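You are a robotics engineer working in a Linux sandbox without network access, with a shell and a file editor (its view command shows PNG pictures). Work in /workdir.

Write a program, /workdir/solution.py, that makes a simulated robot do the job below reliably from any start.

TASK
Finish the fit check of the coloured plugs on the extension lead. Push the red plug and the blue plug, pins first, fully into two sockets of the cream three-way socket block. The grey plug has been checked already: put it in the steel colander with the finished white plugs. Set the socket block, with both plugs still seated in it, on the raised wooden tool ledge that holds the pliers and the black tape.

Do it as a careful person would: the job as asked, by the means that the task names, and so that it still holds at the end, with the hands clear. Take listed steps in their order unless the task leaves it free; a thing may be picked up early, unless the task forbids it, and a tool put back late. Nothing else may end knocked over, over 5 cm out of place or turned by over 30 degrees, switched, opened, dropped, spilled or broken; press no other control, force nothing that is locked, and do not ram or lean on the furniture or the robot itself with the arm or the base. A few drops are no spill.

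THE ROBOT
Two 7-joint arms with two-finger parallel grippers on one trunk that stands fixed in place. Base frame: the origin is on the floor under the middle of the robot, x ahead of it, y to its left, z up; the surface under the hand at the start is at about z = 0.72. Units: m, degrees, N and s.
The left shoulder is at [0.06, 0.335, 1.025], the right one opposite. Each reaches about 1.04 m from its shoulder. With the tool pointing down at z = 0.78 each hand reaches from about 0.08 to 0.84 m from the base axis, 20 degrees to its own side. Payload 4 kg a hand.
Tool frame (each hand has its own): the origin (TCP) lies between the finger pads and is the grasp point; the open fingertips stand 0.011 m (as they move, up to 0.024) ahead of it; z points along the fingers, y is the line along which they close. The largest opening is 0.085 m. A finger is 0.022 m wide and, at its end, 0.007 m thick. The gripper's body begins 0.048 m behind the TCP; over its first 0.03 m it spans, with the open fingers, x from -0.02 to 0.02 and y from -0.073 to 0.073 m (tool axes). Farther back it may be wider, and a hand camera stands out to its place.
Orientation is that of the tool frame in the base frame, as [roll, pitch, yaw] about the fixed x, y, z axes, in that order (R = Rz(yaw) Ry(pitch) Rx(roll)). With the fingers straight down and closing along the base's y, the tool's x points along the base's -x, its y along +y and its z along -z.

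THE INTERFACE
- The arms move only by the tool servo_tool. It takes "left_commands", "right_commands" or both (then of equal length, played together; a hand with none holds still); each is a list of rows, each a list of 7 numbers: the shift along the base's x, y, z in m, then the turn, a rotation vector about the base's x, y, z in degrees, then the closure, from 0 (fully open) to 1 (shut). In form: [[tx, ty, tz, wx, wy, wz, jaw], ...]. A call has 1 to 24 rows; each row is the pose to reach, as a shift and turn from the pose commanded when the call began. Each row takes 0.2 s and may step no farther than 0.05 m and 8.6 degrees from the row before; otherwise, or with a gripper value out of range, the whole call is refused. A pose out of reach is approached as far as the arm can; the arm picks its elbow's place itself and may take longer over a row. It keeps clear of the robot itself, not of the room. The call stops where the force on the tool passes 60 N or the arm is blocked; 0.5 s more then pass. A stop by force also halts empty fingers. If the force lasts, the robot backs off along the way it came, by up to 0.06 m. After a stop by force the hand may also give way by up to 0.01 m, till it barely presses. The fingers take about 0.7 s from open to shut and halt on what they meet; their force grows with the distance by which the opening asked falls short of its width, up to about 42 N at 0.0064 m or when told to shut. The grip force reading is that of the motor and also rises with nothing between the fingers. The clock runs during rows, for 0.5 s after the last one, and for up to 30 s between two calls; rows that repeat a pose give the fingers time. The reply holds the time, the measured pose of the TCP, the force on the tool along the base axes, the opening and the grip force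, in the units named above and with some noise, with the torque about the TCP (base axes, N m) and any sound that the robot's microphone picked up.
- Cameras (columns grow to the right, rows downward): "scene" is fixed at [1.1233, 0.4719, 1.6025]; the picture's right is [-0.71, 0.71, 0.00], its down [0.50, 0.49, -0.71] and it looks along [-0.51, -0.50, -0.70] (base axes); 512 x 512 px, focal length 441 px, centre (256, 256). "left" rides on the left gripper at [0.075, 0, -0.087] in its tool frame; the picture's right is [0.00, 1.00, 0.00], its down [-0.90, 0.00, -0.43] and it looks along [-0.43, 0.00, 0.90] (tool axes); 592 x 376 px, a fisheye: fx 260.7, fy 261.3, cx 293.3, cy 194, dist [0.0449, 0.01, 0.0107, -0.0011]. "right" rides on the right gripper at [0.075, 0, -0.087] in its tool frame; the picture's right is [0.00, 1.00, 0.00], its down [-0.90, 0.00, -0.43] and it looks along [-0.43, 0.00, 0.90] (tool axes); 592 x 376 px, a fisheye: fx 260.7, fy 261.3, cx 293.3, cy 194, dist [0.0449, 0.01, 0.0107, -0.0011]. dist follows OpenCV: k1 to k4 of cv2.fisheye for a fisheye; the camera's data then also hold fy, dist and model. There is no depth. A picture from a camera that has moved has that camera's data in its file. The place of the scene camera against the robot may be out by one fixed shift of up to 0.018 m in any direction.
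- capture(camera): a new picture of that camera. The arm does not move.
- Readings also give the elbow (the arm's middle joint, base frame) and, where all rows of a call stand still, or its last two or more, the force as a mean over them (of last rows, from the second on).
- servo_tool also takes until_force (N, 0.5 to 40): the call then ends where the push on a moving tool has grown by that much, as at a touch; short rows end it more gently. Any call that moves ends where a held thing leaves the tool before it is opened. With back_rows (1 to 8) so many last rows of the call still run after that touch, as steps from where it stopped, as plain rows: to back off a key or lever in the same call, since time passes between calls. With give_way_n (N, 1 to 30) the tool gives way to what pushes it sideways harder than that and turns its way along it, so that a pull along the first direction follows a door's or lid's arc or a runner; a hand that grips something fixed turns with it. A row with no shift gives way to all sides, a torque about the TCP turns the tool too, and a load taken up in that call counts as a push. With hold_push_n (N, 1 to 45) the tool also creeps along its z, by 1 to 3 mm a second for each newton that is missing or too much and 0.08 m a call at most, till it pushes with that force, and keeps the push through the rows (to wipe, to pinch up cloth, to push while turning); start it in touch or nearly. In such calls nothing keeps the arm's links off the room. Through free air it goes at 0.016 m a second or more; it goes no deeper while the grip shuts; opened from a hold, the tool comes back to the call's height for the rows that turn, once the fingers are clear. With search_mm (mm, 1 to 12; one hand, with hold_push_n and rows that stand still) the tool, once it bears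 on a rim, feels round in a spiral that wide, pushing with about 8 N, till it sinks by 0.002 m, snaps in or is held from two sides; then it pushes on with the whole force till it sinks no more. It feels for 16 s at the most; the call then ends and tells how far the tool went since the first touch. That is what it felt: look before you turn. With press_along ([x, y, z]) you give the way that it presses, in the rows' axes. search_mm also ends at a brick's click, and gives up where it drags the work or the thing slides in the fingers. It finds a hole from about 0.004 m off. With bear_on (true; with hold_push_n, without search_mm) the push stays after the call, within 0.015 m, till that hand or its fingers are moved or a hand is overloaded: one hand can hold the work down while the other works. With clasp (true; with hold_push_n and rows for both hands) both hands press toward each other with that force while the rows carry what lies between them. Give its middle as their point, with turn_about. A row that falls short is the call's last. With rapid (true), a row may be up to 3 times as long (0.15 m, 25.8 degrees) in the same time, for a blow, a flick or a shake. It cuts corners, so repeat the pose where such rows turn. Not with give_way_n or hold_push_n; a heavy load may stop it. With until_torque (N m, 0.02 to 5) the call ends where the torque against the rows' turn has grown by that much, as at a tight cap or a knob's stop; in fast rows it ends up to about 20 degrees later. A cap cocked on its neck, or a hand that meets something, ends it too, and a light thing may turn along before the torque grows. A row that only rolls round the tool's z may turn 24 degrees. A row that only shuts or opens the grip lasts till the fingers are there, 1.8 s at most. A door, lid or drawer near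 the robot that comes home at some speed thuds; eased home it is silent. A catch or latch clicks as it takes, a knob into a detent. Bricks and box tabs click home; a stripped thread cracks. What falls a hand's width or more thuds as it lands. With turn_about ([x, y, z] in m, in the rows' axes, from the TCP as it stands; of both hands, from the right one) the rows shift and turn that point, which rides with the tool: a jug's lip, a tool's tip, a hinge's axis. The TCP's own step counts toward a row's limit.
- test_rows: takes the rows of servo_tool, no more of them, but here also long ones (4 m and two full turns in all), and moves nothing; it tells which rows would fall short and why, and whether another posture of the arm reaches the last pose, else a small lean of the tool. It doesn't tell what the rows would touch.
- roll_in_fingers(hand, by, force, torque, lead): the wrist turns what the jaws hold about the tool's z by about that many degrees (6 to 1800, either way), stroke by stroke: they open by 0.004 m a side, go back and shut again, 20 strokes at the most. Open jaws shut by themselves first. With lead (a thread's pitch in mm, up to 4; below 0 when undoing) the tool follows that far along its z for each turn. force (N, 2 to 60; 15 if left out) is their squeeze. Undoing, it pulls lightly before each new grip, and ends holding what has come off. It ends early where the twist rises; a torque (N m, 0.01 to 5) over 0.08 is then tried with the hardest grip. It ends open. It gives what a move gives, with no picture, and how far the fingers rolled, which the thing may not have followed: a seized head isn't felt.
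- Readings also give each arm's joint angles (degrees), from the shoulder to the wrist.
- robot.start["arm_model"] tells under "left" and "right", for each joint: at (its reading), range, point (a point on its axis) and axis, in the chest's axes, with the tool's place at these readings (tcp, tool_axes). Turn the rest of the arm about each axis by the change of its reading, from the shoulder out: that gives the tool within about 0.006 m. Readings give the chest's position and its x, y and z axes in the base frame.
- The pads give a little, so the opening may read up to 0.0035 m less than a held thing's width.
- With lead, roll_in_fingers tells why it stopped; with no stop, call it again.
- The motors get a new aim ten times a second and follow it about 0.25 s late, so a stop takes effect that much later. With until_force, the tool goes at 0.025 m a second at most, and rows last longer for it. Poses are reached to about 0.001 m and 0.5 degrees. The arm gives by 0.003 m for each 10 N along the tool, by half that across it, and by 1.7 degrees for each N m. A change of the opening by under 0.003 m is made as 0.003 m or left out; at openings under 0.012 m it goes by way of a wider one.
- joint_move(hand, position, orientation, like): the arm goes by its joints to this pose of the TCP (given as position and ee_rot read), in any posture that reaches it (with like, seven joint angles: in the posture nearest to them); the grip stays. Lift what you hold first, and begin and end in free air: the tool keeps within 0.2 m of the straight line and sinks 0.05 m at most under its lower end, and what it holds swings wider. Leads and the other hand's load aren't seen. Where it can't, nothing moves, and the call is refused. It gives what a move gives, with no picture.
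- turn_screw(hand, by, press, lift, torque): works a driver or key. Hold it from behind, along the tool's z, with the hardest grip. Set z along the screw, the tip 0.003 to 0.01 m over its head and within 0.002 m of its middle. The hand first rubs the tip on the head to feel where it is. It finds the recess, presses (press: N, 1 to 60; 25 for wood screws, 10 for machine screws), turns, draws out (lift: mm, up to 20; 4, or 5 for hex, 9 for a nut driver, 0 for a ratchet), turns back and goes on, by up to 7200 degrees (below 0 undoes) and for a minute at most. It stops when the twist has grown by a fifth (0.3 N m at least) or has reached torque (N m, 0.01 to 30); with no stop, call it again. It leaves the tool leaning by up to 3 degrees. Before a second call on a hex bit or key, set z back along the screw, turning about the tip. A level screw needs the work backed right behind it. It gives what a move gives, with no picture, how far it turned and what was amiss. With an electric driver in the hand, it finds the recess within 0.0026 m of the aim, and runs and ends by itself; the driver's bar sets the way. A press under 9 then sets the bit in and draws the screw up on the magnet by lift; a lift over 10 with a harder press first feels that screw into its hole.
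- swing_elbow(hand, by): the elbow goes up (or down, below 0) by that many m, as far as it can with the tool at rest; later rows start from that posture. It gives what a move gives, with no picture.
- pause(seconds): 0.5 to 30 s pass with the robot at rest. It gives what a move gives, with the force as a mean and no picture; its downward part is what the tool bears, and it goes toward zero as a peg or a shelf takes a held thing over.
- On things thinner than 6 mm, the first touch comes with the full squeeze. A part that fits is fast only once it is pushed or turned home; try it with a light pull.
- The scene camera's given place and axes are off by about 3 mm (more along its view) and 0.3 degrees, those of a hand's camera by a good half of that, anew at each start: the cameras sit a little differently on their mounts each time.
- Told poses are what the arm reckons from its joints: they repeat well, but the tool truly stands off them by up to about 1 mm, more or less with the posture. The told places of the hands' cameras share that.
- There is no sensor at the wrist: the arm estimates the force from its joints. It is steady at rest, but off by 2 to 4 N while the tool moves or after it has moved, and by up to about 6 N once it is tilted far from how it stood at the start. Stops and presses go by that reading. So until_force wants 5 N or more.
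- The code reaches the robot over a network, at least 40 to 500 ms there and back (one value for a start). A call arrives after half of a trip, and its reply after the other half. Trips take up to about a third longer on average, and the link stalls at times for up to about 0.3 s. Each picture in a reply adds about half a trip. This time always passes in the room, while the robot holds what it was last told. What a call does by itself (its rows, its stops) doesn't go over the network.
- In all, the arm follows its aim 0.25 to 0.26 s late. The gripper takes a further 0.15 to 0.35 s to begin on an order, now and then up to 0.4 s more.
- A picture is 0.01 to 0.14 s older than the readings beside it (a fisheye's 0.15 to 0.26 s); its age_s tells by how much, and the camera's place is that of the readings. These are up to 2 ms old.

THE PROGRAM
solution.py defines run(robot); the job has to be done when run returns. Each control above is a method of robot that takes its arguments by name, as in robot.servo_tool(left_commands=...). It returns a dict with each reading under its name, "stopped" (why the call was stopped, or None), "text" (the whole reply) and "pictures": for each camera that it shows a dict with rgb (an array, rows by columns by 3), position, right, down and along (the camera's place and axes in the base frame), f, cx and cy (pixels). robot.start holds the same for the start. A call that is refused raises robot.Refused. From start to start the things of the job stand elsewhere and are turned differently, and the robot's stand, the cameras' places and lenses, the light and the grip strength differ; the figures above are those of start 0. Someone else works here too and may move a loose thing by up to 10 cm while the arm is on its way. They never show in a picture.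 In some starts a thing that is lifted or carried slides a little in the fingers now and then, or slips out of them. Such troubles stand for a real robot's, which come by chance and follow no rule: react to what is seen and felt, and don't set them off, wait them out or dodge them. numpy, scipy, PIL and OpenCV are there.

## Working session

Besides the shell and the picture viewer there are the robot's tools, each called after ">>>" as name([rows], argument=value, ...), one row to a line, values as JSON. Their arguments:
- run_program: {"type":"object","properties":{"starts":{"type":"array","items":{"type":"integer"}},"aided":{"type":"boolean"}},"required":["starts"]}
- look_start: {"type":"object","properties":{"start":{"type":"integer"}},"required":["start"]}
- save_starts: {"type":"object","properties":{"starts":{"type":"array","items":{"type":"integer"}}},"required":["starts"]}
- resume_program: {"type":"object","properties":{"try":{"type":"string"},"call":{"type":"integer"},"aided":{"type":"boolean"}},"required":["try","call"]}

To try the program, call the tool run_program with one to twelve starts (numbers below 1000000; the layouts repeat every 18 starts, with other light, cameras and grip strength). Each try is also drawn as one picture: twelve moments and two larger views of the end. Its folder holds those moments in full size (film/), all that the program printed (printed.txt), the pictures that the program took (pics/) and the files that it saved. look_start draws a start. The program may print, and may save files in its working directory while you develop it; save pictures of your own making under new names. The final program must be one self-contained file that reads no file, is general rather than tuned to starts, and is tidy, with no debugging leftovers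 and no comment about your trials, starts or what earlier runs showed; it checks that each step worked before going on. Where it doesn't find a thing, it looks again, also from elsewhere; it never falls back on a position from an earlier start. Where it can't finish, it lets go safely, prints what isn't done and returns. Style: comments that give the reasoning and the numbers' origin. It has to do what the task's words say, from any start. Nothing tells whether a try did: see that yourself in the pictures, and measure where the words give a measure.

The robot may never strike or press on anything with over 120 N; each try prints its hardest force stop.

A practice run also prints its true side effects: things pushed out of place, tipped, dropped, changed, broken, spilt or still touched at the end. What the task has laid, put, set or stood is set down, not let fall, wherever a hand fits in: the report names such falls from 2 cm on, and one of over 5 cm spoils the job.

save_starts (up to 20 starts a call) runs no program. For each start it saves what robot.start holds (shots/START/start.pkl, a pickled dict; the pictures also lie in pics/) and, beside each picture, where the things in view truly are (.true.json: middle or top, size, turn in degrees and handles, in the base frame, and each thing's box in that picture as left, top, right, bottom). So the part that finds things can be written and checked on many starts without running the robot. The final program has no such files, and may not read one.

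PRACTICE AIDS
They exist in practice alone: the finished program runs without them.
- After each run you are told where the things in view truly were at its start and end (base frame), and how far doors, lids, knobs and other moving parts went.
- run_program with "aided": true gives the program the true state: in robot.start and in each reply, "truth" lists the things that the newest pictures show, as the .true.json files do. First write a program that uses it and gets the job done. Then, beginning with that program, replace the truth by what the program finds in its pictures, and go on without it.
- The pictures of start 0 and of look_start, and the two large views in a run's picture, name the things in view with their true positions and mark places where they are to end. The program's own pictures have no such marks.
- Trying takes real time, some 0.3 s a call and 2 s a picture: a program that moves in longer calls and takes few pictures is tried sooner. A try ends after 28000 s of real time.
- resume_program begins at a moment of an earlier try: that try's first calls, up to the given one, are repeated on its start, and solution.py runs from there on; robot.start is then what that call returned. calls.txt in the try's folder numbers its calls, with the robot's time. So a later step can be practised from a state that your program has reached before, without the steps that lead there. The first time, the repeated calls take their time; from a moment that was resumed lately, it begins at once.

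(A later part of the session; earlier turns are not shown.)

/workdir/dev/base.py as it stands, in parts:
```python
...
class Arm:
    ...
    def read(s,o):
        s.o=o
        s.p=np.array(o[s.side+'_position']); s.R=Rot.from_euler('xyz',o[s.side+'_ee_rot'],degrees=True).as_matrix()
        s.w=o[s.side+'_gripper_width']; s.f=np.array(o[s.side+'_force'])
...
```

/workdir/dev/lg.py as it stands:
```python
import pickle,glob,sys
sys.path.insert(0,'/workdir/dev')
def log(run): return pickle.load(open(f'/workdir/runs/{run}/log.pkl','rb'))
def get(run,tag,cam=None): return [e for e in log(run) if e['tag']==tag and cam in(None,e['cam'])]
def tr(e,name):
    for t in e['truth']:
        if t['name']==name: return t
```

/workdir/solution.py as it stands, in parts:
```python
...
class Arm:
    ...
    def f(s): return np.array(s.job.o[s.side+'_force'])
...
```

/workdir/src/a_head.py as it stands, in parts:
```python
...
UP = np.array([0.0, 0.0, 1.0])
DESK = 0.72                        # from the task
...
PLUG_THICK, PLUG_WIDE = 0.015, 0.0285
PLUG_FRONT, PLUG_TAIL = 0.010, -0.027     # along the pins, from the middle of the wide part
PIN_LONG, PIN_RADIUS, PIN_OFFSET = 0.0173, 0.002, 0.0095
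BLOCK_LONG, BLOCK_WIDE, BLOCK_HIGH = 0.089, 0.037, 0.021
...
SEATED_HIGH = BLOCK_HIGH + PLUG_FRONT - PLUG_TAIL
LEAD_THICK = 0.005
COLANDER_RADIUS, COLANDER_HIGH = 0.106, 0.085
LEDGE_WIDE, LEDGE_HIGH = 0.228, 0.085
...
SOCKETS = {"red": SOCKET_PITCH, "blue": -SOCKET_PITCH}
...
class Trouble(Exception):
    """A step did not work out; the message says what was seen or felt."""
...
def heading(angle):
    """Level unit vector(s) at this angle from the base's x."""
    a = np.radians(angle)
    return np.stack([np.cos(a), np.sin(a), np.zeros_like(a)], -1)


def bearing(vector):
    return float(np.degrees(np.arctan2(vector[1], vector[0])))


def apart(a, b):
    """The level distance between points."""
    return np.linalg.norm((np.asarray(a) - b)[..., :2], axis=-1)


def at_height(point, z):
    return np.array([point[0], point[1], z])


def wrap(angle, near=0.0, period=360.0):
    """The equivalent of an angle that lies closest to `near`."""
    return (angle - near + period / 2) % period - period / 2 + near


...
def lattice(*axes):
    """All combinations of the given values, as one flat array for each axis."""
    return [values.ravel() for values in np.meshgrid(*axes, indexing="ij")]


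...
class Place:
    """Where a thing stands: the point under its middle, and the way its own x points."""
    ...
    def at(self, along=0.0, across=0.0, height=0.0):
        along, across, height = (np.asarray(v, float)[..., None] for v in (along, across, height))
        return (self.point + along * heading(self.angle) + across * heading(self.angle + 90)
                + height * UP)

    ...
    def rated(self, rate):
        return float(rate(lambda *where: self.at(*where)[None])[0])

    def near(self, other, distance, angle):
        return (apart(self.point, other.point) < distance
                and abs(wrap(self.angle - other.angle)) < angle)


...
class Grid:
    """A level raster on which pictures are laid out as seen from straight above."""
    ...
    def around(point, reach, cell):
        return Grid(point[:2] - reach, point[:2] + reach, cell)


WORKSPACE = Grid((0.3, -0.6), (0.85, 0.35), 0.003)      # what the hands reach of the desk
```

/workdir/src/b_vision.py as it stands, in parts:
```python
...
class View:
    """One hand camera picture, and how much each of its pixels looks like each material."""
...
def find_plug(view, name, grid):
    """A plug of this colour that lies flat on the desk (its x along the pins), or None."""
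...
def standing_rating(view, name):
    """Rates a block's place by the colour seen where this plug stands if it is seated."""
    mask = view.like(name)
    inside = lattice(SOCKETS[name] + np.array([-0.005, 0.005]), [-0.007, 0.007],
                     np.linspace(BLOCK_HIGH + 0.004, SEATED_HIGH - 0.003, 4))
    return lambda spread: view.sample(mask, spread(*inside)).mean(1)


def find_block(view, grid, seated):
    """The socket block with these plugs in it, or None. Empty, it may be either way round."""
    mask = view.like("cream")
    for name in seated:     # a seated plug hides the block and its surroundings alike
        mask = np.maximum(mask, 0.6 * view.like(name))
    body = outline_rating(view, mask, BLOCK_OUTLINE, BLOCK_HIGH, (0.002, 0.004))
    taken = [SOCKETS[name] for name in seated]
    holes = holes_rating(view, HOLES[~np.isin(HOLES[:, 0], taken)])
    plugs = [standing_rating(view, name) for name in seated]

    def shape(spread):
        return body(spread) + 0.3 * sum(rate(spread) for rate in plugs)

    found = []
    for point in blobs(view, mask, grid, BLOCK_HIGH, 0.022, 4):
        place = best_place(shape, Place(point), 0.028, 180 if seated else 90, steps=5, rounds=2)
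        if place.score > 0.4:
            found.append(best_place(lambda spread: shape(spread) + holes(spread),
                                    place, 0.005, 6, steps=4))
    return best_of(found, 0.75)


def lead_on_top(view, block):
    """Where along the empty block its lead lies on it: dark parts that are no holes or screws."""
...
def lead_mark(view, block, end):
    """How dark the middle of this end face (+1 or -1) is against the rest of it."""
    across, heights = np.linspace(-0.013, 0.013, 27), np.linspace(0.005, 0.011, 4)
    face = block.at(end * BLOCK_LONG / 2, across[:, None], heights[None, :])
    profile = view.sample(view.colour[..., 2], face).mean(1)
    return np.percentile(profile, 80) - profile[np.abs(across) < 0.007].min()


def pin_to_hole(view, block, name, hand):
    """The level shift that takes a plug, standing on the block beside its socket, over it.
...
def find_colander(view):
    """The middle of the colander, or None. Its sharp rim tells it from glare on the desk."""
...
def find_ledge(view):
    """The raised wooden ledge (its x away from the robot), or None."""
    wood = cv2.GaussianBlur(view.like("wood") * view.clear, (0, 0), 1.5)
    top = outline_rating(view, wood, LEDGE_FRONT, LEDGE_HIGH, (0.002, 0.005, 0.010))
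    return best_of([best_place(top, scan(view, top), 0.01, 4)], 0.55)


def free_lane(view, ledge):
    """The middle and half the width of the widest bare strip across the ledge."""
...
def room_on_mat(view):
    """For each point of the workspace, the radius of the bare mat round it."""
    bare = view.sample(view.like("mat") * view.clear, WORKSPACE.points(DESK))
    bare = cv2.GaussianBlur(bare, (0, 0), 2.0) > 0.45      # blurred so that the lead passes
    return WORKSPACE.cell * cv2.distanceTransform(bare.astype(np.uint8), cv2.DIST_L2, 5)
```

```bash
cd /workdir && cat > src/c_motion.py <<'E'
# --------------------------------------------------------------------------- moving

FINGER_WIDE, FINGER_THICK = 0.022, 0.013     # 7 mm thick at its end, 13 mm higher up
WRIST_BACK, WRIST_REACH = 0.31, 0.705        # from the arm model, 20 mm short of full stretch
CLEAR = DESK + 0.15     # TCP height at which a held plug passes over the ledge and colander
TOUCH = 7               # the force reading is off by up to 4 N in motion
PUSH = 28               # push fits take up to 24 N, and the reading may be 4 N high


def turned(vector):
    return Rotation.from_rotvec(vector, degrees=True).as_matrix()


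def attitude(azimuth, lean=0.0):
    """Tool axes with the camera toward `azimuth` and the fingers down, or leaning that way."""
    upright = np.column_stack([heading(azimuth), heading(azimuth - 90), -UP])
    return turned(lean * heading(azimuth - 90)) @ upright


def split(axes):
    """Tool axes as the azimuth of an upright hand and the rotation vector that tilts it."""
    hinge = np.cross(-UP, axes[:, 2])
    size = np.linalg.norm(hinge)
    tilt = hinge / (size + 1e-12) * np.degrees(np.arctan2(size, -axes[2, 2]))
    return bearing(turned(-tilt) @ axes[:, 0]), tilt


def fingertips(opening):
    """How far the fingertips stand ahead of the TCP: 11 to 24 mm, as they swing on links."""
    return 0.011 + 0.057 * (np.sqrt(1 - (opening / 0.114 - 0.1) ** 2) - 0.764)


def tcp_for(tips, axes, opening):
    """The TCP that puts the lowest edge of the fingertips level with this point, and over it."""
    return tips + FINGER_WIDE / 2 * abs(axes[2, 0]) * UP - fingertips(opening) * axes[:, 2]


class Arm:
    """One arm. It keeps its commanded pose, as rows are relative to that and not to readings."""

    def __init__(self, robot, side, shoulder, middle, rest, posture):
        """`middle` is the azimuth in the middle of the wrist's range, `rest` is (point,
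        azimuth) and `posture` the joint angles there that leave each joint most room."""
        self.robot, self.side, self.shoulder = robot, side, np.array(shoulder)
        self.middle, self.rest, self.posture = middle, rest, posture
        self.readings = robot.start
        self.jaw, self.azimuth = 0.0, middle
        self.load = None        # the width of what it holds
        self.mat = None
        self.parked = False
        self.adopt_readings()

    @property
    def width(self):
        return self.readings[f"{self.side}_gripper_width"]

    @property
    def height(self):
        return self.readings[f"{self.side}_position"][2]

    def adopt_readings(self):
        self.point = np.array(self.readings[f"{self.side}_position"])
        angles = self.readings[f"{self.side}_ee_rot"]
        self.axes = Rotation.from_euler("xyz", angles, degrees=True).as_matrix()
        self.azimuth = wrap(split(self.axes)[0], self.azimuth)

    def reaches(self, point, axes):
        return np.linalg.norm(point - WRIST_BACK * axes[:, 2] - self.shoulder) < WRIST_REACH

    def check_load(self):
        if self.load and (self.width < self.load - 0.005 or "left the tool" in self.readings["text"]):
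            self.load = None
            raise Trouble(f"a held thing slipped out near the {self.side} hand")

    def look(self):
        self.readings = self.robot.capture(camera=self.side)
        view = View(self.readings["pictures"][self.side], self.mat)
        self.mat = view.mat
        return view

    def play(self, poses, **options):
        """Run one call of (point, axes) rows; False if it ended at a touch or fell short."""
        rows = [np.r_[point - self.point,
                      Rotation.from_matrix(axes @ self.axes.T).as_rotvec(degrees=True),
                      self.jaw].tolist() for point, axes in poses]
        self.readings = self.robot.servo_tool(**{f"{self.side}_commands": rows}, **options)
        self.parked = False
        stopped = self.readings["stopped"]
        whole = not stopped and "out of reach" not in self.readings["text"]
        for _, axes in poses:
            self.azimuth = wrap(split(axes)[0], self.azimuth)
        if whole and "hold_push_n" not in options:
            self.point, self.axes = poses[-1]
        else:
            self.adopt_readings()
        self.check_load()
        if stopped and not options:
            raise Trouble(f"the {self.side} arm was stopped: {stopped}")
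        return whole

    def move(self, point=None, axes=None, step=0.04, **options):
        """Go straight to a pose, turning the way round that keeps the wrist in its range."""
        start, azimuth, tilt = self.point, self.azimuth, split(self.axes)[1]
        shift = np.zeros(3) if point is None else point - start
        goal, goal_tilt = split(self.axes if axes is None else axes)
        goal = wrap(goal, azimuth)
        if abs(goal - self.middle) > 200:
            goal = wrap(goal, self.middle)
        turn, tip = goal - azimuth, goal_tilt - tilt
        count = 1 + int(max(np.linalg.norm(shift) / step, (abs(turn) + np.linalg.norm(tip)) / 8.2))
        poses = [(start + k * shift, turned(tilt + k * tip) @ attitude(azimuth + k * turn))
                 for k in np.arange(1, count + 1) / count]
        return all(self.play(poses[i:i + 24], **options) for i in range(0, count, 24))

    def rise(self, by):
        self.move(self.point + by * UP)

    def travel(self, point, axes=None):
        """Go to a pose by way of a height that clears everything on the desk."""
        if apart(point, self.point) > 0.03:
            if self.point[2] < CLEAR - 0.02:
                self.move(at_height(self.point, CLEAR))
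            if point[2] < CLEAR:
                self.move(at_height(point, CLEAR), axes)
        return self.move(point, axes)

    def lower(self, z, force=TOUCH, step=0.003):
        """Go straight down, to this height at most; True if something stopped the hand."""
        return not self.move(at_height(self.point, z), step=step, until_force=force)

    def aim_fingers(self, opening):
        """Set the opening that the fingers take on during the next move."""
        self.jaw = float(np.clip(1 - opening / 0.085, 0, 1))

    def open(self, opening):
        self.load = None
        self.aim_fingers(opening)
        self.play([(self.point, self.axes)] * 2)

    def shut(self):
        self.aim_fingers(0)
        self.play([(self.point, self.axes)] * 3)
        return self.width

    def park(self):
        """Rise, and go by the joints to the rest pose, which also unwinds the wrist."""
        if self.parked:
            return
        if self.point[2] < DESK + 0.2:
            self.move(at_height(self.point, DESK + 0.22))
        point, azimuth = self.rest
        try:
            self.readings = self.robot.joint_move(hand=self.side, position=point, like=self.posture,
                                                  orientation=[180, 0, azimuth])
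            self.azimuth = azimuth
            self.adopt_readings()
            self.check_load()
        except self.robot.Refused:
            self.move(np.array(point), attitude(azimuth))
        self.parked = True


E
cat > src/d_job.py <<'E'
# --------------------------------------------------------------------------- the job

TIP_GAP = 0.002         # fingertips over the desk in a grip: deep, yet clear of the arm's error
HOVER = 0.062           # fingertips then pass just over a seated plug
SPARE = 0.0055          # opening to spare on each side of a plug; pictures are good to 3 mm
IN_LEFT = fingertips(PLUG_WIDE) + TIP_GAP - PLUG_THICK / 2     # a plug's middle ahead of the TCP
IN_RIGHT = fingertips(PLUG_THICK) + 0.007      # its front face: the fingers stay 7 mm back
PIN_REACH = IN_RIGHT + PIN_LONG

# The plug changes hands low over the middle of the desk, its pins 38 degrees off plumb:
# that shares the quarter turn between the wrists and keeps both hands off the desk.
MEETING = np.array([0.52, -0.07, DESK + 0.11])
GIVING = attitude(135, -52)
TAKING = GIVING[:, [1, 2, 0]]

# Places of the right hand from which its camera covers the desk, the first one best.
LOOKOUTS = [(0.56, -0.2), (0.46, -0.05), (0.46, -0.38), (0.66, -0.05), (0.68, -0.35)]
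LOOKOUT_HEIGHT = DESK + 0.28


def title(name):
    return "socket block" if name == "block" else f"{name} plug"


def half_turns(angle, near):
    """The angle or its opposite, whichever lies nearer."""
    return wrap(angle, near, 180)


class Job:
    def __init__(self, robot):
        self.left = Arm(robot, "left", (0.06, 0.335, 1.025), 315,
                        ([0.5, 0.25, LOOKOUT_HEIGHT], 180), [10, 25, -15, 85, 6, 72, 165])
        self.right = Arm(robot, "right", (0.06, -0.335, 1.025), 20,
                         ([0.5, -0.3, LOOKOUT_HEIGHT], 0), [5, 25, -5, 85, 3, 70, -5])
        self.places = {}        # what lies on the desk, as last seen
        self.mat_room = None
        self.seated = []        # plugs that stand in the block
        self.finished = set()
        self.misses = Counter()

    def open_steps(self):
        """What is still to do, in the task's order, as (words, step)."""
        steps = [(name, f"seat the {name} plug", partial(self.seat, name)) for name in SOCKETS]
        steps += [("grey", "put the grey plug in the colander", self.put_grey_away),
                  ("block", "set the socket block on the ledge", self.shelve_block)]
        return [(words, step) for name, words, step in steps if name not in self.finished]

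    def other(self, arm):
        return self.left if arm is self.right else self.right

    # ---- finding things

    def find(self, view, name, grid):
        if name != "block":
            return find_plug(view, name, grid)
        block = find_block(view, grid, self.seated)
        if block and not self.seated and name in self.places:
            block.angle = half_turns(block.angle, self.places[name].angle)
        return block

    def survey(self, *needed):
        """Find afresh all that lies on the desk, from more places till the needed are seen."""
        names = [name for name in ("block", "red", "blue", "grey", "green")
                 if name not in self.seated and name not in self.finished]
        found = {}
        self.left.park()
        for i, point in enumerate(LOOKOUTS):
            self.right.travel(at_height(point, LOOKOUT_HEIGHT), attitude(0))
            view = self.right.look()
            if i == 0:
                self.mat_room = room_on_mat(view)
            for name in names:
                place = found.get(name) or self.find(view, name, WORKSPACE)
                if place:
                    found[name] = place
            if all(name in found for name in needed):
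                self.places = found
                return
        raise Trouble("cannot see the " + " or the ".join(title(n) for n in needed if n not in found))

    def close_in(self, arm, name, pose):
        """Hover over a thing, following it till it is seen where it was expected.

        pose(place) gives the hand's point and axes. Returns the last view.
        """
        for _ in range(4):
            expected = self.places[name]
            arm.travel(*pose(expected))
            view = arm.look()
            seen = self.find(view, name, Grid.around(expected.point, 0.14, 0.003))
            if seen is None:
                self.survey(name)
                self.other(arm).park()
                continue
            self.places[name] = seen
            if seen.near(expected, 0.015, 15):
                return view
        raise Trouble(f"cannot get a steady look at the {title(name)}")

    def look_from_both_sides(self, arm, name):
        """Place a plug and the block to half a millimetre: turned round, the camera errs
        the other way."""
        axes, sights = arm.axes, {name: [], "block": []}
        for side in (turned(180 * UP) @ axes, axes):
            arm.move(axes=side)
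            view = arm.look()
            for thing, places in sights.items():
                places.append(self.find(view, thing, Grid.around(self.places[name].point, 0.12, 0.003)))
        for thing, (first, second) in sights.items():
            if first and second and apart(first.point, second.point) < 0.012:
                self.places[thing] = replace(second, point=(first.point + second.point) / 2)

    def room(self, name, hand, opening):
        """The least gap between the other things and fingers that are lowered at this place."""
        def fingers(wide, thick):
            offsets = opening / 2 + np.linspace(0, thick, 4)
            return hand.at(*lattice(np.linspace(-wide / 2, wide / 2, 5), np.r_[offsets, -offsets], [0]))

        low = fingers(FINGER_WIDE, FINGER_THICK)
        high = fingers(0.04, 0.03)      # the knuckles, level with the tail of a seated plug
        gaps = [0.05]
        for other, place in self.places.items():
            if other == "block" != name:
                gaps.append(place.gap(low, BLOCK_LONG, BLOCK_WIDE))
                gaps += [replace(place, point=place.at(SOCKETS[plug])).gap(high, PLUG_THICK, PLUG_WIDE)
                         for plug in self.seated]
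            elif other != name:
                gaps.append(place.gap(low, -2 * PLUG_TAIL, PLUG_WIDE))
        return min(gaps)

    def free_spot(self, near, radius):
        """The nearest point that both hands reach and that has this much bare mat round it."""
        points = WORKSPACE.points(DESK)
        room = self.mat_room.copy()
        for arm in (self.left, self.right):
            room[apart(points, arm.shoulder) > WRIST_REACH - 0.04] = -1
        usable = points[room >= min(radius, room.max())]
        return usable[np.argmin(apart(usable, near))]

    # ---- handling things

    def pick(self, arm, name, attitudes):
        """Grip a thing across its width, in the first of attitudes(place) that is in reach."""
        width, spare = (BLOCK_WIDE, 0.009) if name == "block" else (PLUG_WIDE, SPARE)
        opening = width + 2 * spare

        def pose(place, height=TIP_GAP + HOVER, along=0.0, across=0.0):
            for axes in attitudes(place):
                if arm.reaches(tcp_for(place.point, axes, width), axes):
                    return tcp_for(place.at(along, across, height), axes, width), axes
            raise Trouble(f"the {title(name)} is out of the {arm.side} hand's reach")

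        def gap(along, across):
            place = self.places[name]
            room = self.room(name, replace(place, point=place.at(along, across)), opening)
            return min(room, spare - abs(across), 0.004)

        self.other(arm).park()
        arm.aim_fingers(opening)
        self.close_in(arm, name, pose)
        if name != "block" and gap(0, 0) < 0.004:
            self.look_from_both_sides(arm, name)
        shifts = ([(along, 0) for along in (0, 0.012, -0.012, 0.024, -0.024)] if name == "block"
                  else [(0, across * 0.001) for across in sorted(range(-4, 5), key=abs)])
        shift = max(shifts, key=lambda shift: gap(*shift))
        self.misses[name] += 1
        if gap(*shift) < 0:
            raise Trouble(f"there is no room for the fingers beside the {title(name)}")

        point, axes = pose(self.places[name], TIP_GAP, *shift)
        arm.move(point + 0.026 * UP, axes)
        if arm.lower(point[2], step=0.005):
            if arm.height > point[2] + LEAD_THICK + 0.001:
                raise Trouble(f"a finger came down on something beside the {title(name)}")
            arm.rise(0.0015)        # it only stood on the lead
        if arm.shut() > width + 0.002:      # the lead is caught too, so grip above it
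            arm.open(opening)
            arm.move(point + (LEAD_THICK + 0.0005 - TIP_GAP) * UP)
            arm.shut()
        if abs(arm.width - width) > 0.0025:
            felt = arm.width
            arm.open(opening)
            raise Trouble(f"the fingers closed to {felt:.3f} m, which is not the {title(name)}")
        arm.load, self.misses[name] = width, 0
        return arm.point[2] - point[2]

    def set_down(self, arm, lowest):
        """Lower what is held till it stands, and let go; `lowest` bounds the fingertips."""
        if not arm.lower(tcp_for(lowest * UP, arm.axes, arm.load)[2]):
            raise Trouble("nothing took the held thing where it was to be set down")
        arm.open(arm.load + 0.011)

    def put_on_desk(self, arm, spot):
        tips = partial(tcp_for, axes=arm.axes, opening=arm.load)
        arm.move(at_height(arm.point, max(arm.point[2], tips(spot + 0.03 * UP)[2])))
        arm.move(at_height(tips(spot), arm.point[2]))
        self.set_down(arm, DESK - 0.008)
        arm.rise(HOVER)

    def bring_in_reach(self, arm, name, attitudes):
        """Have the other hand move a thing to the middle of the desk if this one cannot reach it."""
        place, helper = self.places[name], self.other(arm)
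        if any(arm.reaches(tcp_for(place.point, axes, 0), axes) for axes in attitudes(place)):
            return
        self.pick(helper, name, lambda place: [attitude(half_turns(place.angle, helper.middle))])
        if name != "block":
            helper.move(at_height(helper.point, CLEAR - 0.03))
        self.put_on_desk(helper, self.free_spot(place.point, 0.06 if name == "block" else 0.045))
        self.survey(name)

    # ---- the lead

    def lead_end(self):
        """The end of the block (+1 or -1) that its lead leaves by, from a look at each end face."""
        block, marks = self.places["block"], {}
        axes = attitude(half_turns(block.angle + 90, 30))
        for end in (1, -1):
            self.right.travel(block.at(end * 0.13, 0, 0.135) - 0.02 * axes[:, 0], axes)
            view = self.right.look()
            seen = self.find(view, "block", Grid.around(block.point, 0.08, 0.003))
            if not (seen and seen.near(block, 0.015, 15)):
                raise Trouble("the socket block is no longer where it was")
            marks[end] = lead_mark(view, seen, end)
        return max(marks, key=marks.get)

    def clear_block(self):
        """Wipe the lead off the empty block, lest a plug trap it there."""
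        def pose(block):
            return block.at(0, 0, 0.1), attitude(half_turns(block.angle + 90, 30))

        right = self.right
        for attempt in range(3):
            right.aim_fingers(0.085)
            view = self.close_in(right, "block", pose)
            block = self.places["block"]
            covered = lead_on_top(view, block)
            if not covered.size:
                return
            # The fingers straddle the block just below its top, above the plugs on the desk,
            # and push the loop off the end where it does not fall across its own start.
            way = -self.lead_end()
            axes, opening = attitude(half_turns(block.angle, 20)), BLOCK_WIDE + 0.008
            start = way * ((way * covered).min() - 0.03)
            end = way * (BLOCK_LONG / 2 + 0.005 + 0.012 * attempt)
            right.aim_fingers(opening)
            right.travel(tcp_for(block.at(start, 0, BLOCK_HIGH + 0.02), axes, opening), axes)
            right.lower(tcp_for(block.at(0, 0, PLUG_THICK + 0.0025), axes, opening)[2])
            right.move(at_height(block.at(end), right.point[2]), step=0.005, until_force=TOUCH)
            right.rise(HOVER)

    # ---- the plugs

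    def seat(self, name):
        def upright(place):
            return [attitude(place.angle)]

        if name not in self.seated:
            self.survey(name, "block")
            self.bring_in_reach(self.right, "block", upright)
            self.bring_in_reach(self.left, name, upright)
            if not self.seated:
                self.choose_sockets(name)
                self.clear_block()
            raised = self.pick(self.left, name, upright)
            self.hand_over(raised)
            self.insert(name)
        self.press_home(name)
        self.finished.add(name)

    def choose_sockets(self, name):
        """Give the first plug the socket farther from the second, which is yet to be gripped."""
        block = self.places["block"]
        second = next((self.places.get(other) for other in SOCKETS if other != name), None)
        if second and apart(block.at(SOCKETS[name]), second.point) < apart(block.point, second.point):
            block.angle = wrap(block.angle + 180)

    def hand_over(self, raised):
        """Pass the plug from the left hand, which gripped it `raised` too high, to the right."""
        left, right, pins = self.left, self.right, TAKING[:, 2]
        left.move(at_height(left.point, MEETING[2]))
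        if not left.move(MEETING - GIVING @ [PLUG_FRONT, 0, IN_LEFT + raised], GIVING):
            raise Trouble("the left hand did not get to the meeting place")
        point = MEETING - IN_RIGHT * pins
        right.aim_fingers(PLUG_THICK + 0.021)
        if not (right.move(point - 0.06 * pins, TAKING) and right.move(point, step=0.015)):
            raise Trouble("the right hand did not get to the meeting place")
        taken = abs(right.shut() - PLUG_THICK) < 0.003
        if taken:
            right.load = PLUG_THICK
            left.open(0.05)
            left.move(left.point - 0.06 * GIVING[:, 2])
            # Half upright first, so that the move by the joints does not swing the hand low.
            left.move(np.array([0.45, 0.12, DESK + 0.23]), attitude(160, -20))
            left.park()
        else:
            right.open(PLUG_THICK + 0.021)
            right.move(point - 0.06 * pins)
            raise Trouble("the right hand did not get hold of the plug")

    def insert(self, name):
        """Put the pins of the plug in the right hand into its socket, push, and let go."""
        right = self.right

        def pose(block, aside=0.0, above=0.04):
            along = SOCKETS[name] - np.sign(SOCKETS[name]) * aside
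            return (block.at(along, 0, BLOCK_HIGH + PIN_REACH + above),
                    attitude(half_turns(block.angle + 90, 30)))

        for _ in range(4):
            self.close_in(right, "block", pose)
            # Standing the pins on the block's top, 9 mm beside the holes, tells how far
            # they stick out of the hand and brings them into the plane of the holes.
            point, axes = pose(self.places["block"], 0.009, 0.0)
            right.move(point + 0.016 * UP, axes)
            shift = right.lower(point[2] - 0.008) and pin_to_hole(
                right.look(), self.places["block"], name, Place(right.point, right.azimuth))
            top = right.height
            if shift is not None and shift is not False:
                right.rise(0.003)
                right.move(right.point + shift, step=0.005)
                right.lower(top - PIN_LONG - 0.005, step=0.002)
                if right.height > top - 0.004:      # on the holes' rims: feel round for them
                    right.move(at_height(right.point, top + 0.002))
                    right.play([(right.point, right.axes)] * 3, hold_push_n=10, search_mm=4)
                if right.height < top - 0.004:
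                    break
            right.move(at_height(right.point, top + 0.04))
        else:
            raise Trouble(f"the pins of the {name} plug do not enter the socket")
        right.lower(top - PIN_LONG - 0.025, PUSH, step=0.002)
        right.open(PLUG_THICK + 0.012)
        right.rise(0.045)
        self.seated.append(name)
        self.places.pop(name, None)

    def tail_height(self, arm, name, floor, force):
        """Press shut fingertips on a seated plug's tail; how much higher it is than when home."""
        block = self.places["block"]
        axes = attitude(half_turns(block.angle + 90, arm.azimuth))
        home = tcp_for(at_height(block.at(SOCKETS[name]), floor + SEATED_HIGH), axes, 0)
        arm.aim_fingers(0)
        arm.move(home + 0.022 * UP, axes)
        arm.shut()
        arm.lower(home[2] - 0.02, force, step=0.002)
        height = arm.height - home[2]
        arm.move(home + 0.022 * UP)
        return height

    def press_home(self, name):
        """A plug can slide in the fingers under the push, so it is pressed again from behind."""
        def pose(block):
            return block.at(SOCKETS[name], 0, 0.11), attitude(half_turns(block.angle + 90, 30))

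        view = self.close_in(self.right, "block", pose)
        standing = self.places["block"].rated(standing_rating(view, name)) > 0.3
        height = self.tail_height(self.right, name, DESK, PUSH) if standing else -1
        if height < -0.005:
            self.seated.remove(name)
            raise Trouble(f"the {name} plug is not in its socket")
        if height > 0.0025:
            raise Trouble(f"the {name} plug stands {height:.3f} m proud of the block")

    def see_colander(self, lookouts):
        for point in lookouts:
            self.right.move(at_height(point, DESK + 0.24), attitude(0, 20))
            colander = find_colander(self.right.look())
            if colander:
                return colander.point
        raise Trouble("cannot see the colander")

    def put_grey_away(self):
        # A hand that leans out by 20 degrees reaches the colander; the plug is gripped
        # with the same lean, so that it is level again when it is set down.
        def leaning(plug):
            return [attitude(half_turns(plug.angle, 0), 20)]

        right = self.right
        self.survey("grey")
        self.bring_in_reach(right, "grey", leaning)
        self.right.travel(at_height((0.68, -0.2), DESK + 0.24), attitude(0, 20))
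        middle = self.see_colander([(0.68, -0.2), (0.72, -0.38), (0.66, -0.05)])
        self.pick(right, "grey", leaning)
        right.move(at_height(right.point, CLEAR))
        for _ in range(3):
            expected = middle
            right.move(at_height(expected - [0.02, 0, 0], CLEAR + 0.01), attitude(0, 20))
            seen = find_colander(right.look())
            middle = seen.point if seen else self.see_colander([expected - [0.06, 0, 0]])
            if seen and apart(middle, expected) < 0.015:
                break
        else:
            raise Trouble("cannot get a steady look at the colander")
        right.move(at_height(right.point, DESK + 0.085))
        self.set_down(right, DESK - 0.003)
        spot = right.point
        right.move(at_height(spot, CLEAR + 0.02))
        seen = find_colander(right.look())
        if seen and apart(seen.point, spot) > COLANDER_RADIUS - 0.03:
            raise Trouble("the colander was no longer under the grey plug")
        self.finished.add("grey")

    # ---- the ledge

    def see_ledge(self):
        """The middle of a bare strip across the ledge, its x pointing away from the robot."""
        left = self.left
        left.park()
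        for x, y in ((0.5, 0.25), (0.6, 0.35), (0.5, 0.15), (0.42, 0.3)):
            left.move(at_height((x, y), LOOKOUT_HEIGHT))
            ledge = find_ledge(left.look())
            if ledge:
                # From over its front part nothing of it is foreshortened or behind the fingers.
                left.move(at_height(ledge.at(0.11), LOOKOUT_HEIGHT))
                view = left.look()
                ledge = find_ledge(view)
            if ledge:
                along, room = free_lane(view, ledge)
                if room > BLOCK_WIDE / 2 + 0.008:
                    return replace(ledge, point=ledge.at(along, 0, LEDGE_HIGH))
        raise Trouble("cannot see a free place on the ledge")

    def shelve_block(self):
        left = self.left
        self.survey("block")
        end = self.lead_end()

        def lead(block):
            return wrap(block.angle + (0 if end > 0 else 180), 225)

        def grips(block):
            """Either way round, whichever keeps the wrist in range; leaning if need be."""
            azimuth = lead(block) + (0 if lead(block) > 170 else 180)
            return [attitude(azimuth, lean) for lean in (0, 20, -20)]

        self.bring_in_reach(left, "block", grips)
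        self.right.park()
        lane = self.see_ledge()
        self.pick(left, "block", grips)

        # The block lands with its lead end still over the ledge's near side, so that the
        # lead hangs clear of it, and is then slid to the middle with the lead trailing.
        axes = turned((lane.angle - 90 - lead(self.places["block"])) * UP) @ left.axes

        def over(across, height):
            return tcp_for(lane.at(0, across, TIP_GAP + height), axes, BLOCK_WIDE)

        left.rise(0.03)
        left.move(over(-LEDGE_WIDE / 2 - 0.08, 0.025), axes, step=0.03)
        left.move(over(-LEDGE_WIDE / 2 + 0.033, 0.025), step=0.03)
        if not left.lower(over(0, -0.012)[2]):
            raise Trouble("the ledge is not where it was seen")
        left.move(at_height(over(-0.01, 0), left.point[2] + 0.0005), step=0.012)
        self.set_down(left, lane.point[2] - 0.012)
        left.rise(HOVER)

        self.places["block"] = Place(lane.at(0, -0.01), lane.angle - 90 * end)
        heights = [self.tail_height(left, name, lane.point[2], PUSH) for name in SOCKETS]
        if max(np.abs(heights)) > 0.004:
            print(f"the plugs stand {np.round(heights, 4)} m off their height on the ledge")
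        self.finished.add("block")
        left.park()

    # ---- after a mishap

    def recover(self):
        """Set down whatever is still held, and bring both hands up and out of the way."""
        for arm in (self.right, self.left):
            if arm.load:
                self.other(arm).park()
                try:
                    arm.move(at_height(arm.point, max(arm.point[2], CLEAR - 0.02)))
                    self.put_on_desk(arm, self.free_spot(arm.point, 0.06))
                except Trouble as trouble:
                    print(trouble)
        for arm in (self.right, self.left):
            arm.park()


def run(robot):
    job, failures = Job(robot), Counter()
    job.left.park()
    job.right.park()
    while job.open_steps():
        words, step = job.open_steps()[0]
        try:
            step()
        except (Trouble, robot.Refused) as trouble:
            print(f"trying to {words}: {trouble}")
            failures[words] += 1
            job.recover()
            if failures[words] == 6:
                break
    left_to_do = [words for words, _ in job.open_steps()]
    print("not done: " + "; ".join(left_to_do) if left_to_do else "all done")
E
cat > src/z_dev.py <<'E'


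# ---- development hooks
import pickle as _pk, inspect as _ins, time as _tm, traceback as _tb
_run=run; _L=[]; _P=[]; _T={}
def _w(*a): _L.append(' '.join(str(x) for x in a))
def _who(n=2): return '<'.join([f.function for f in _ins.stack()[n:] if f.function not in ('run','call','<genexpr>','<listcomp>','<lambda>','play','move','wrapped','look')][:3])
class _Spy:
    def __init__(s,r): s.r=r; s.start=r.start; s.Refused=r.Refused; s.n=0; s.note(r.start)
    def note(s,o):
        for t in o.get('truth') or []:
            old=_T.get(t['name']); _T[t['name']]=t
            if old and 'centre' in t and t['name'].split()[0] in('red','blue','grey','three-way','steel','green') and (np.abs(np.subtract(old['centre'],t['centre'])).max()>0.0015 or abs(old.get('tilt',0)-t.get('tilt',0))>1):
                _w('      T',t['name'][:9],t['centre'],t.get('yaw'),t.get('tilt'))
    def __getattr__(s,name):
        def call(**kw):
            o=getattr(s.r,name)(**kw); s.n+=1; who=_who()
            side=kw.get('camera') or kw.get('hand') or ('left' if 'left_commands' in kw else 'right')
            if name=='capture':
                _w(s.n,o['t'],'PIC',len(_P),side,who); _P.append(dict(tag=who,cam=side,pic=o['pictures'][side],truth=o.get('truth') or [],read={k:v for k,v in o.items() if k.startswith(('left_','right_'))})); s.note(o)
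            else:
                ex=[l[:150].replace('; the commanded pose is now the measured one','') for l in o['text'].split('\n') if not l.startswith(('left_','right_','chest','t:','left joints','right joints'))]
                ex=['TOUCH' if 'as much as was asked' in l else l for l in ex]
                _w(s.n,o['t'],side[0].upper(),who,o[side+'_position'],'w',o[side+'_gripper_width'],'f',o[side+'_force'][2],[round(v) for v in o[side+'_joint angles']] if name=='joint_move' or [l for l in ex if l!='TOUCH'] else '',*ex)
            return o
        return call
def _fmt(r):
    if isinstance(r,Place): return f'Place({np.round(r.point[:2],4)} {r.angle:.1f} s{r.score:.2f})'
    if isinstance(r,np.ndarray): return str(np.round(r,4)) if r.size<6 else f'n{r.size} {r.min():.3f}..{r.max():.3f}'
    if isinstance(r,(float,np.floating,tuple)): return str(np.round(r,4))
    return str(r)
def _spy(f):
    def wrapped(*a,**k):
        r=f(*a,**k); _w('      =',f.__name__,*[x for x in a if isinstance(x,(str,int))],_fmt(r)); return r
    return wrapped
for _n in ('find_plug','find_block','lead_on_top','lead_mark','pin_to_hole','find_colander','find_ledge','free_lane'): globals()[_n]=_spy(globals()[_n])
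for _n in ('tail_height','free_spot','lead_end'): setattr(Job,_n,_spy(getattr(Job,_n)))
_print=print
def print(*a): _w('PRINT',*a); _print(*a)
def run(robot):
    try: _run(_Spy(robot))
    except Exception: _w(_tb.format_exc()); raise
    finally:
        _pk.dump(_P,open('log.pkl','wb')); open('log.txt','w').write('\n'.join(_L)+'\n')
E
cat > build.sh <<'E'
#!/bin/sh
cd /workdir
if [ "$1" = final ]; then cat src/a_head.py src/b_vision.py src/c_motion.py src/d_job.py > solution.py
else cat src/a_head.py src/b_vision.py src/c_motion.py src/d_job.py src/z_dev.py $2 > solution.py; fi
python3 -c "import ast;ast.parse(open('solution.py').read())" && wc -l solution.py
E
chmod +x build.sh && ./build.sh dev && python3 -m pyflakes solution.py 2>&1 | head
```

```text
1163 solution.py
python3.13: No module named pyflakes
```

>>> run_program(starts=[39], aided=true)

```text
start 39: the program crashed; ended at 13 s after 4 calls; force stops 0; side effects: none; picture: runs/009_start39/film.png
truly, at the start (base frame, m): red plug middle [0.55, 0.025, 0.727], turned -90.0 degrees; three-way socket block middle [0.588, -0.166, 0.73], turned -9.0 degrees; blue plug middle [0.55, -0.075, 0.727], turned -90.0 degrees; grey plug middle [0.6, -0.3, 0.727], turned -90.0 degrees; steel colander middle [0.825, -0.194, 0.763], turned -117.0 degrees; tool ledge top [0.65, 0.275, 0.805], turned -90.0 degrees; pliers handle middle [0.647, 0.244, 0.81], turned to 0.0 degrees (shut 0.0, open 36.0); steel pliers middle [0.652, 0.232, 0.809], turned -90.0 degrees; extension cord middle [0.502, 0.01, 0.677]; green plug middle [0.58, -0.45, 0.727], turned -90.0 degrees; insulating tape roll middle [0.714, 0.271, 0.814], turned -70.0 degrees; black screwdriver middle [0.666, 0.32, 0.814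], turned 95.0 degrees; glass cup middle [0.766, 0.239, 0.839], turned -90.0 degrees; white plug middle [0.772, -0.171, 0.74], turned 161.0 degrees; plug cover middle [0.733, 0.07, 0.731], turned 48.0 degrees; white plug middle [0.778, -0.209, 0.733], turned -151.0 degrees
truly, at the end (base frame, m): red plug middle [0.55, 0.025, 0.727], turned -90.0 degrees; three-way socket block middle [0.588, -0.166, 0.73], turned -9.0 degrees; blue plug middle [0.55, -0.075, 0.727], turned -90.0 degrees; grey plug middle [0.6, -0.3, 0.727], turned -90.0 degrees; steel colander middle [0.825, -0.194, 0.763], turned -117.0 degrees; tool ledge top [0.65, 0.275, 0.805], turned -90.0 degrees; pliers handle middle [0.647, 0.244, 0.81], turned to 0.0 degrees (shut 0.0, open 36.0); steel pliers middle [0.652, 0.232, 0.809], turned -90.0 degrees; black screwdriver middle [0.666, 0.32, 0.814], turned 95.0 degrees; insulating tape roll middle [0.714, 0.271, 0.814], turned -70.0 degrees; glass cup middle [0.766, 0.239, 0.839], turned -90.0 degrees; white plug middle [0.772, -0.171, 0.74], turned 161.0 degrees; white plug middle [0.778, -0.209, 0.733], turned -151.0 degrees; white plug middle [0.797, -0.25, 0.737], turned 85.0 degrees; white plug middle [0.815, -0.143, 0.734], turned 137.0 degrees; green plug middle [0.58, -0.45, 0.727], turned -90.0 degrees
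truly, parts that move: pliers handle turns from 0 (shut) to 36 (open) degrees: 0 at the start, 0 to 0 on the way, 0 at the end
Traceback (most recent call last):
  File "solution.py", line 1160, in run
    try: _run(_Spy(robot))
         ~~~~^^^^^^^^^^^^^
  File "solution.py", line 1111, in run
    step()
    ~~~~^^
  File "solution.py", line 883, in seat
    self.survey(name, "block")
    ~~~~~~~~~~~^^^^^^^^^^^^^^^
  File "solution.py", line 694, in survey
    view = self.right.look()
  File "solution.py", line 538, in look
    self.readings = self.robot.capture(camera=self.side)
                    ~~~~~~~~~~~~~~~~~~^^^^^^^^^^^^^^^^^^
  File "solution.py", line 1139, in call
    _w(s.n,o['t'],'PIC',len(_P),side,who); _P.append(dict(tag=who,cam=side,pic=o['pictures'][side],truth=o.get('truth') or [],read={k:v for k,v in o.items() if k.startswith(('left_','right_'))})); s.note(o)
           ~^^^^^
KeyError: 't'
```

```bash
cd /workdir && python3 -c "
import sys; sys.path.insert(0,'dev')
from lg import *
print(log('008_start26')[3]['read'].keys())
" ; sed -i "s/_w(s.n,o\['t'\],'PIC'/_w(s.n,o.get('t'),'PIC'/" src/z_dev.py
python3 - <<'E'
p='/workdir/src/c_motion.py'; s=open(p).read()
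s=s.replace('''        self.readings = self.robot.capture(camera=self.side)
        view = View(self.readings["pictures"][self.side], self.mat)
''','''        view = View(self.robot.capture(camera=self.side)["pictures"][self.side], self.mat)
''')
open(p,'w').write(s)
E
./build.sh dev
```

```text
dict_keys([])
1162 solution.py
```

>>> run_program(starts=[39], aided=true)

```text
start 39: the program ran to its end; ended at 281 s after 139 calls; force stops 0; side effects: none; picture: runs/010_start39/film.png
truly, at the start (base frame, m): red plug middle [0.55, 0.025, 0.727], turned -90.0 degrees; three-way socket block middle [0.588, -0.166, 0.73], turned -9.0 degrees; blue plug middle [0.55, -0.075, 0.727], turned -90.0 degrees; grey plug middle [0.6, -0.3, 0.727], turned -90.0 degrees; steel colander middle [0.825, -0.194, 0.763], turned -117.0 degrees; tool ledge top [0.65, 0.275, 0.805], turned -90.0 degrees; pliers handle middle [0.647, 0.244, 0.81], turned to 0.0 degrees (shut 0.0, open 36.0); steel pliers middle [0.652, 0.232, 0.809], turned -90.0 degrees; extension cord middle [0.502, 0.01, 0.677]; green plug middle [0.58, -0.45, 0.727], turned -90.0 degrees; insulating tape roll middle [0.714, 0.271, 0.814], turned -70.0 degrees; black screwdriver middle [0.666, 0.32, 0.814], turned 95.0 degrees; glass cup middle [0.766, 0.239, 0.839], turned -90.0 degrees; white plug middle [0.772, -0.171, 0.74], turned 161.0 degrees; plug cover middle [0.733, 0.07, 0.731], turned 48.0 degrees; white plug middle [0.778, -0.209, 0.733], turned -151.0 degrees
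truly, at the end (base frame, m): red plug middle [0.558, 0.247, 0.836], turned 180.0 degrees; three-way socket block middle [0.557, 0.275, 0.815], turned 0.0 degrees; blue plug middle [0.558, 0.303, 0.836], turned 180.0 degrees; grey plug middle [0.808, -0.195, 0.743], turned -96.0 degrees; steel colander middle [0.825, -0.194, 0.763], turned -117.0 degrees; tool ledge top [0.65, 0.275, 0.805], turned -90.0 degrees; pliers handle middle [0.647, 0.244, 0.81], turned to 0.0 degrees (shut 0.0, open 36.0); steel pliers middle [0.652, 0.232, 0.809], turned -90.0 degrees; black screwdriver middle [0.666, 0.32, 0.814], turned 95.0 degrees; insulating tape roll middle [0.714, 0.271, 0.814], turned -70.0 degrees; glass cup middle [0.766, 0.239, 0.839], turned -90.0 degrees; green plug middle [0.58, -0.45, 0.727], turned -90.0 degrees; extension cord middle [0.501, 0.081, 0.685]; stripped cord end middle [0.719, 0.082, 0.727], turned 51.0 degrees; white plug middle [0.772, -0.171, 0.74], turned 161.0 degrees; white plug middle [0.797, -0.25, 0.737], turned 85.0 degrees
truly, parts that move: pliers handle turns from 0 (shut) to 36 (open) degrees: 0 at the start, 0 to 0 on the way, 0 at the end; right box flap turns from 0 (shut) to 212 (open) degrees: 212 at the start, 212 to 212 on the way, 212 at the end; left box flap turns from 0 (shut) to 204 (open) degrees: 204 at the start, 204 to 204 on the way, 204 at the end
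all done
```

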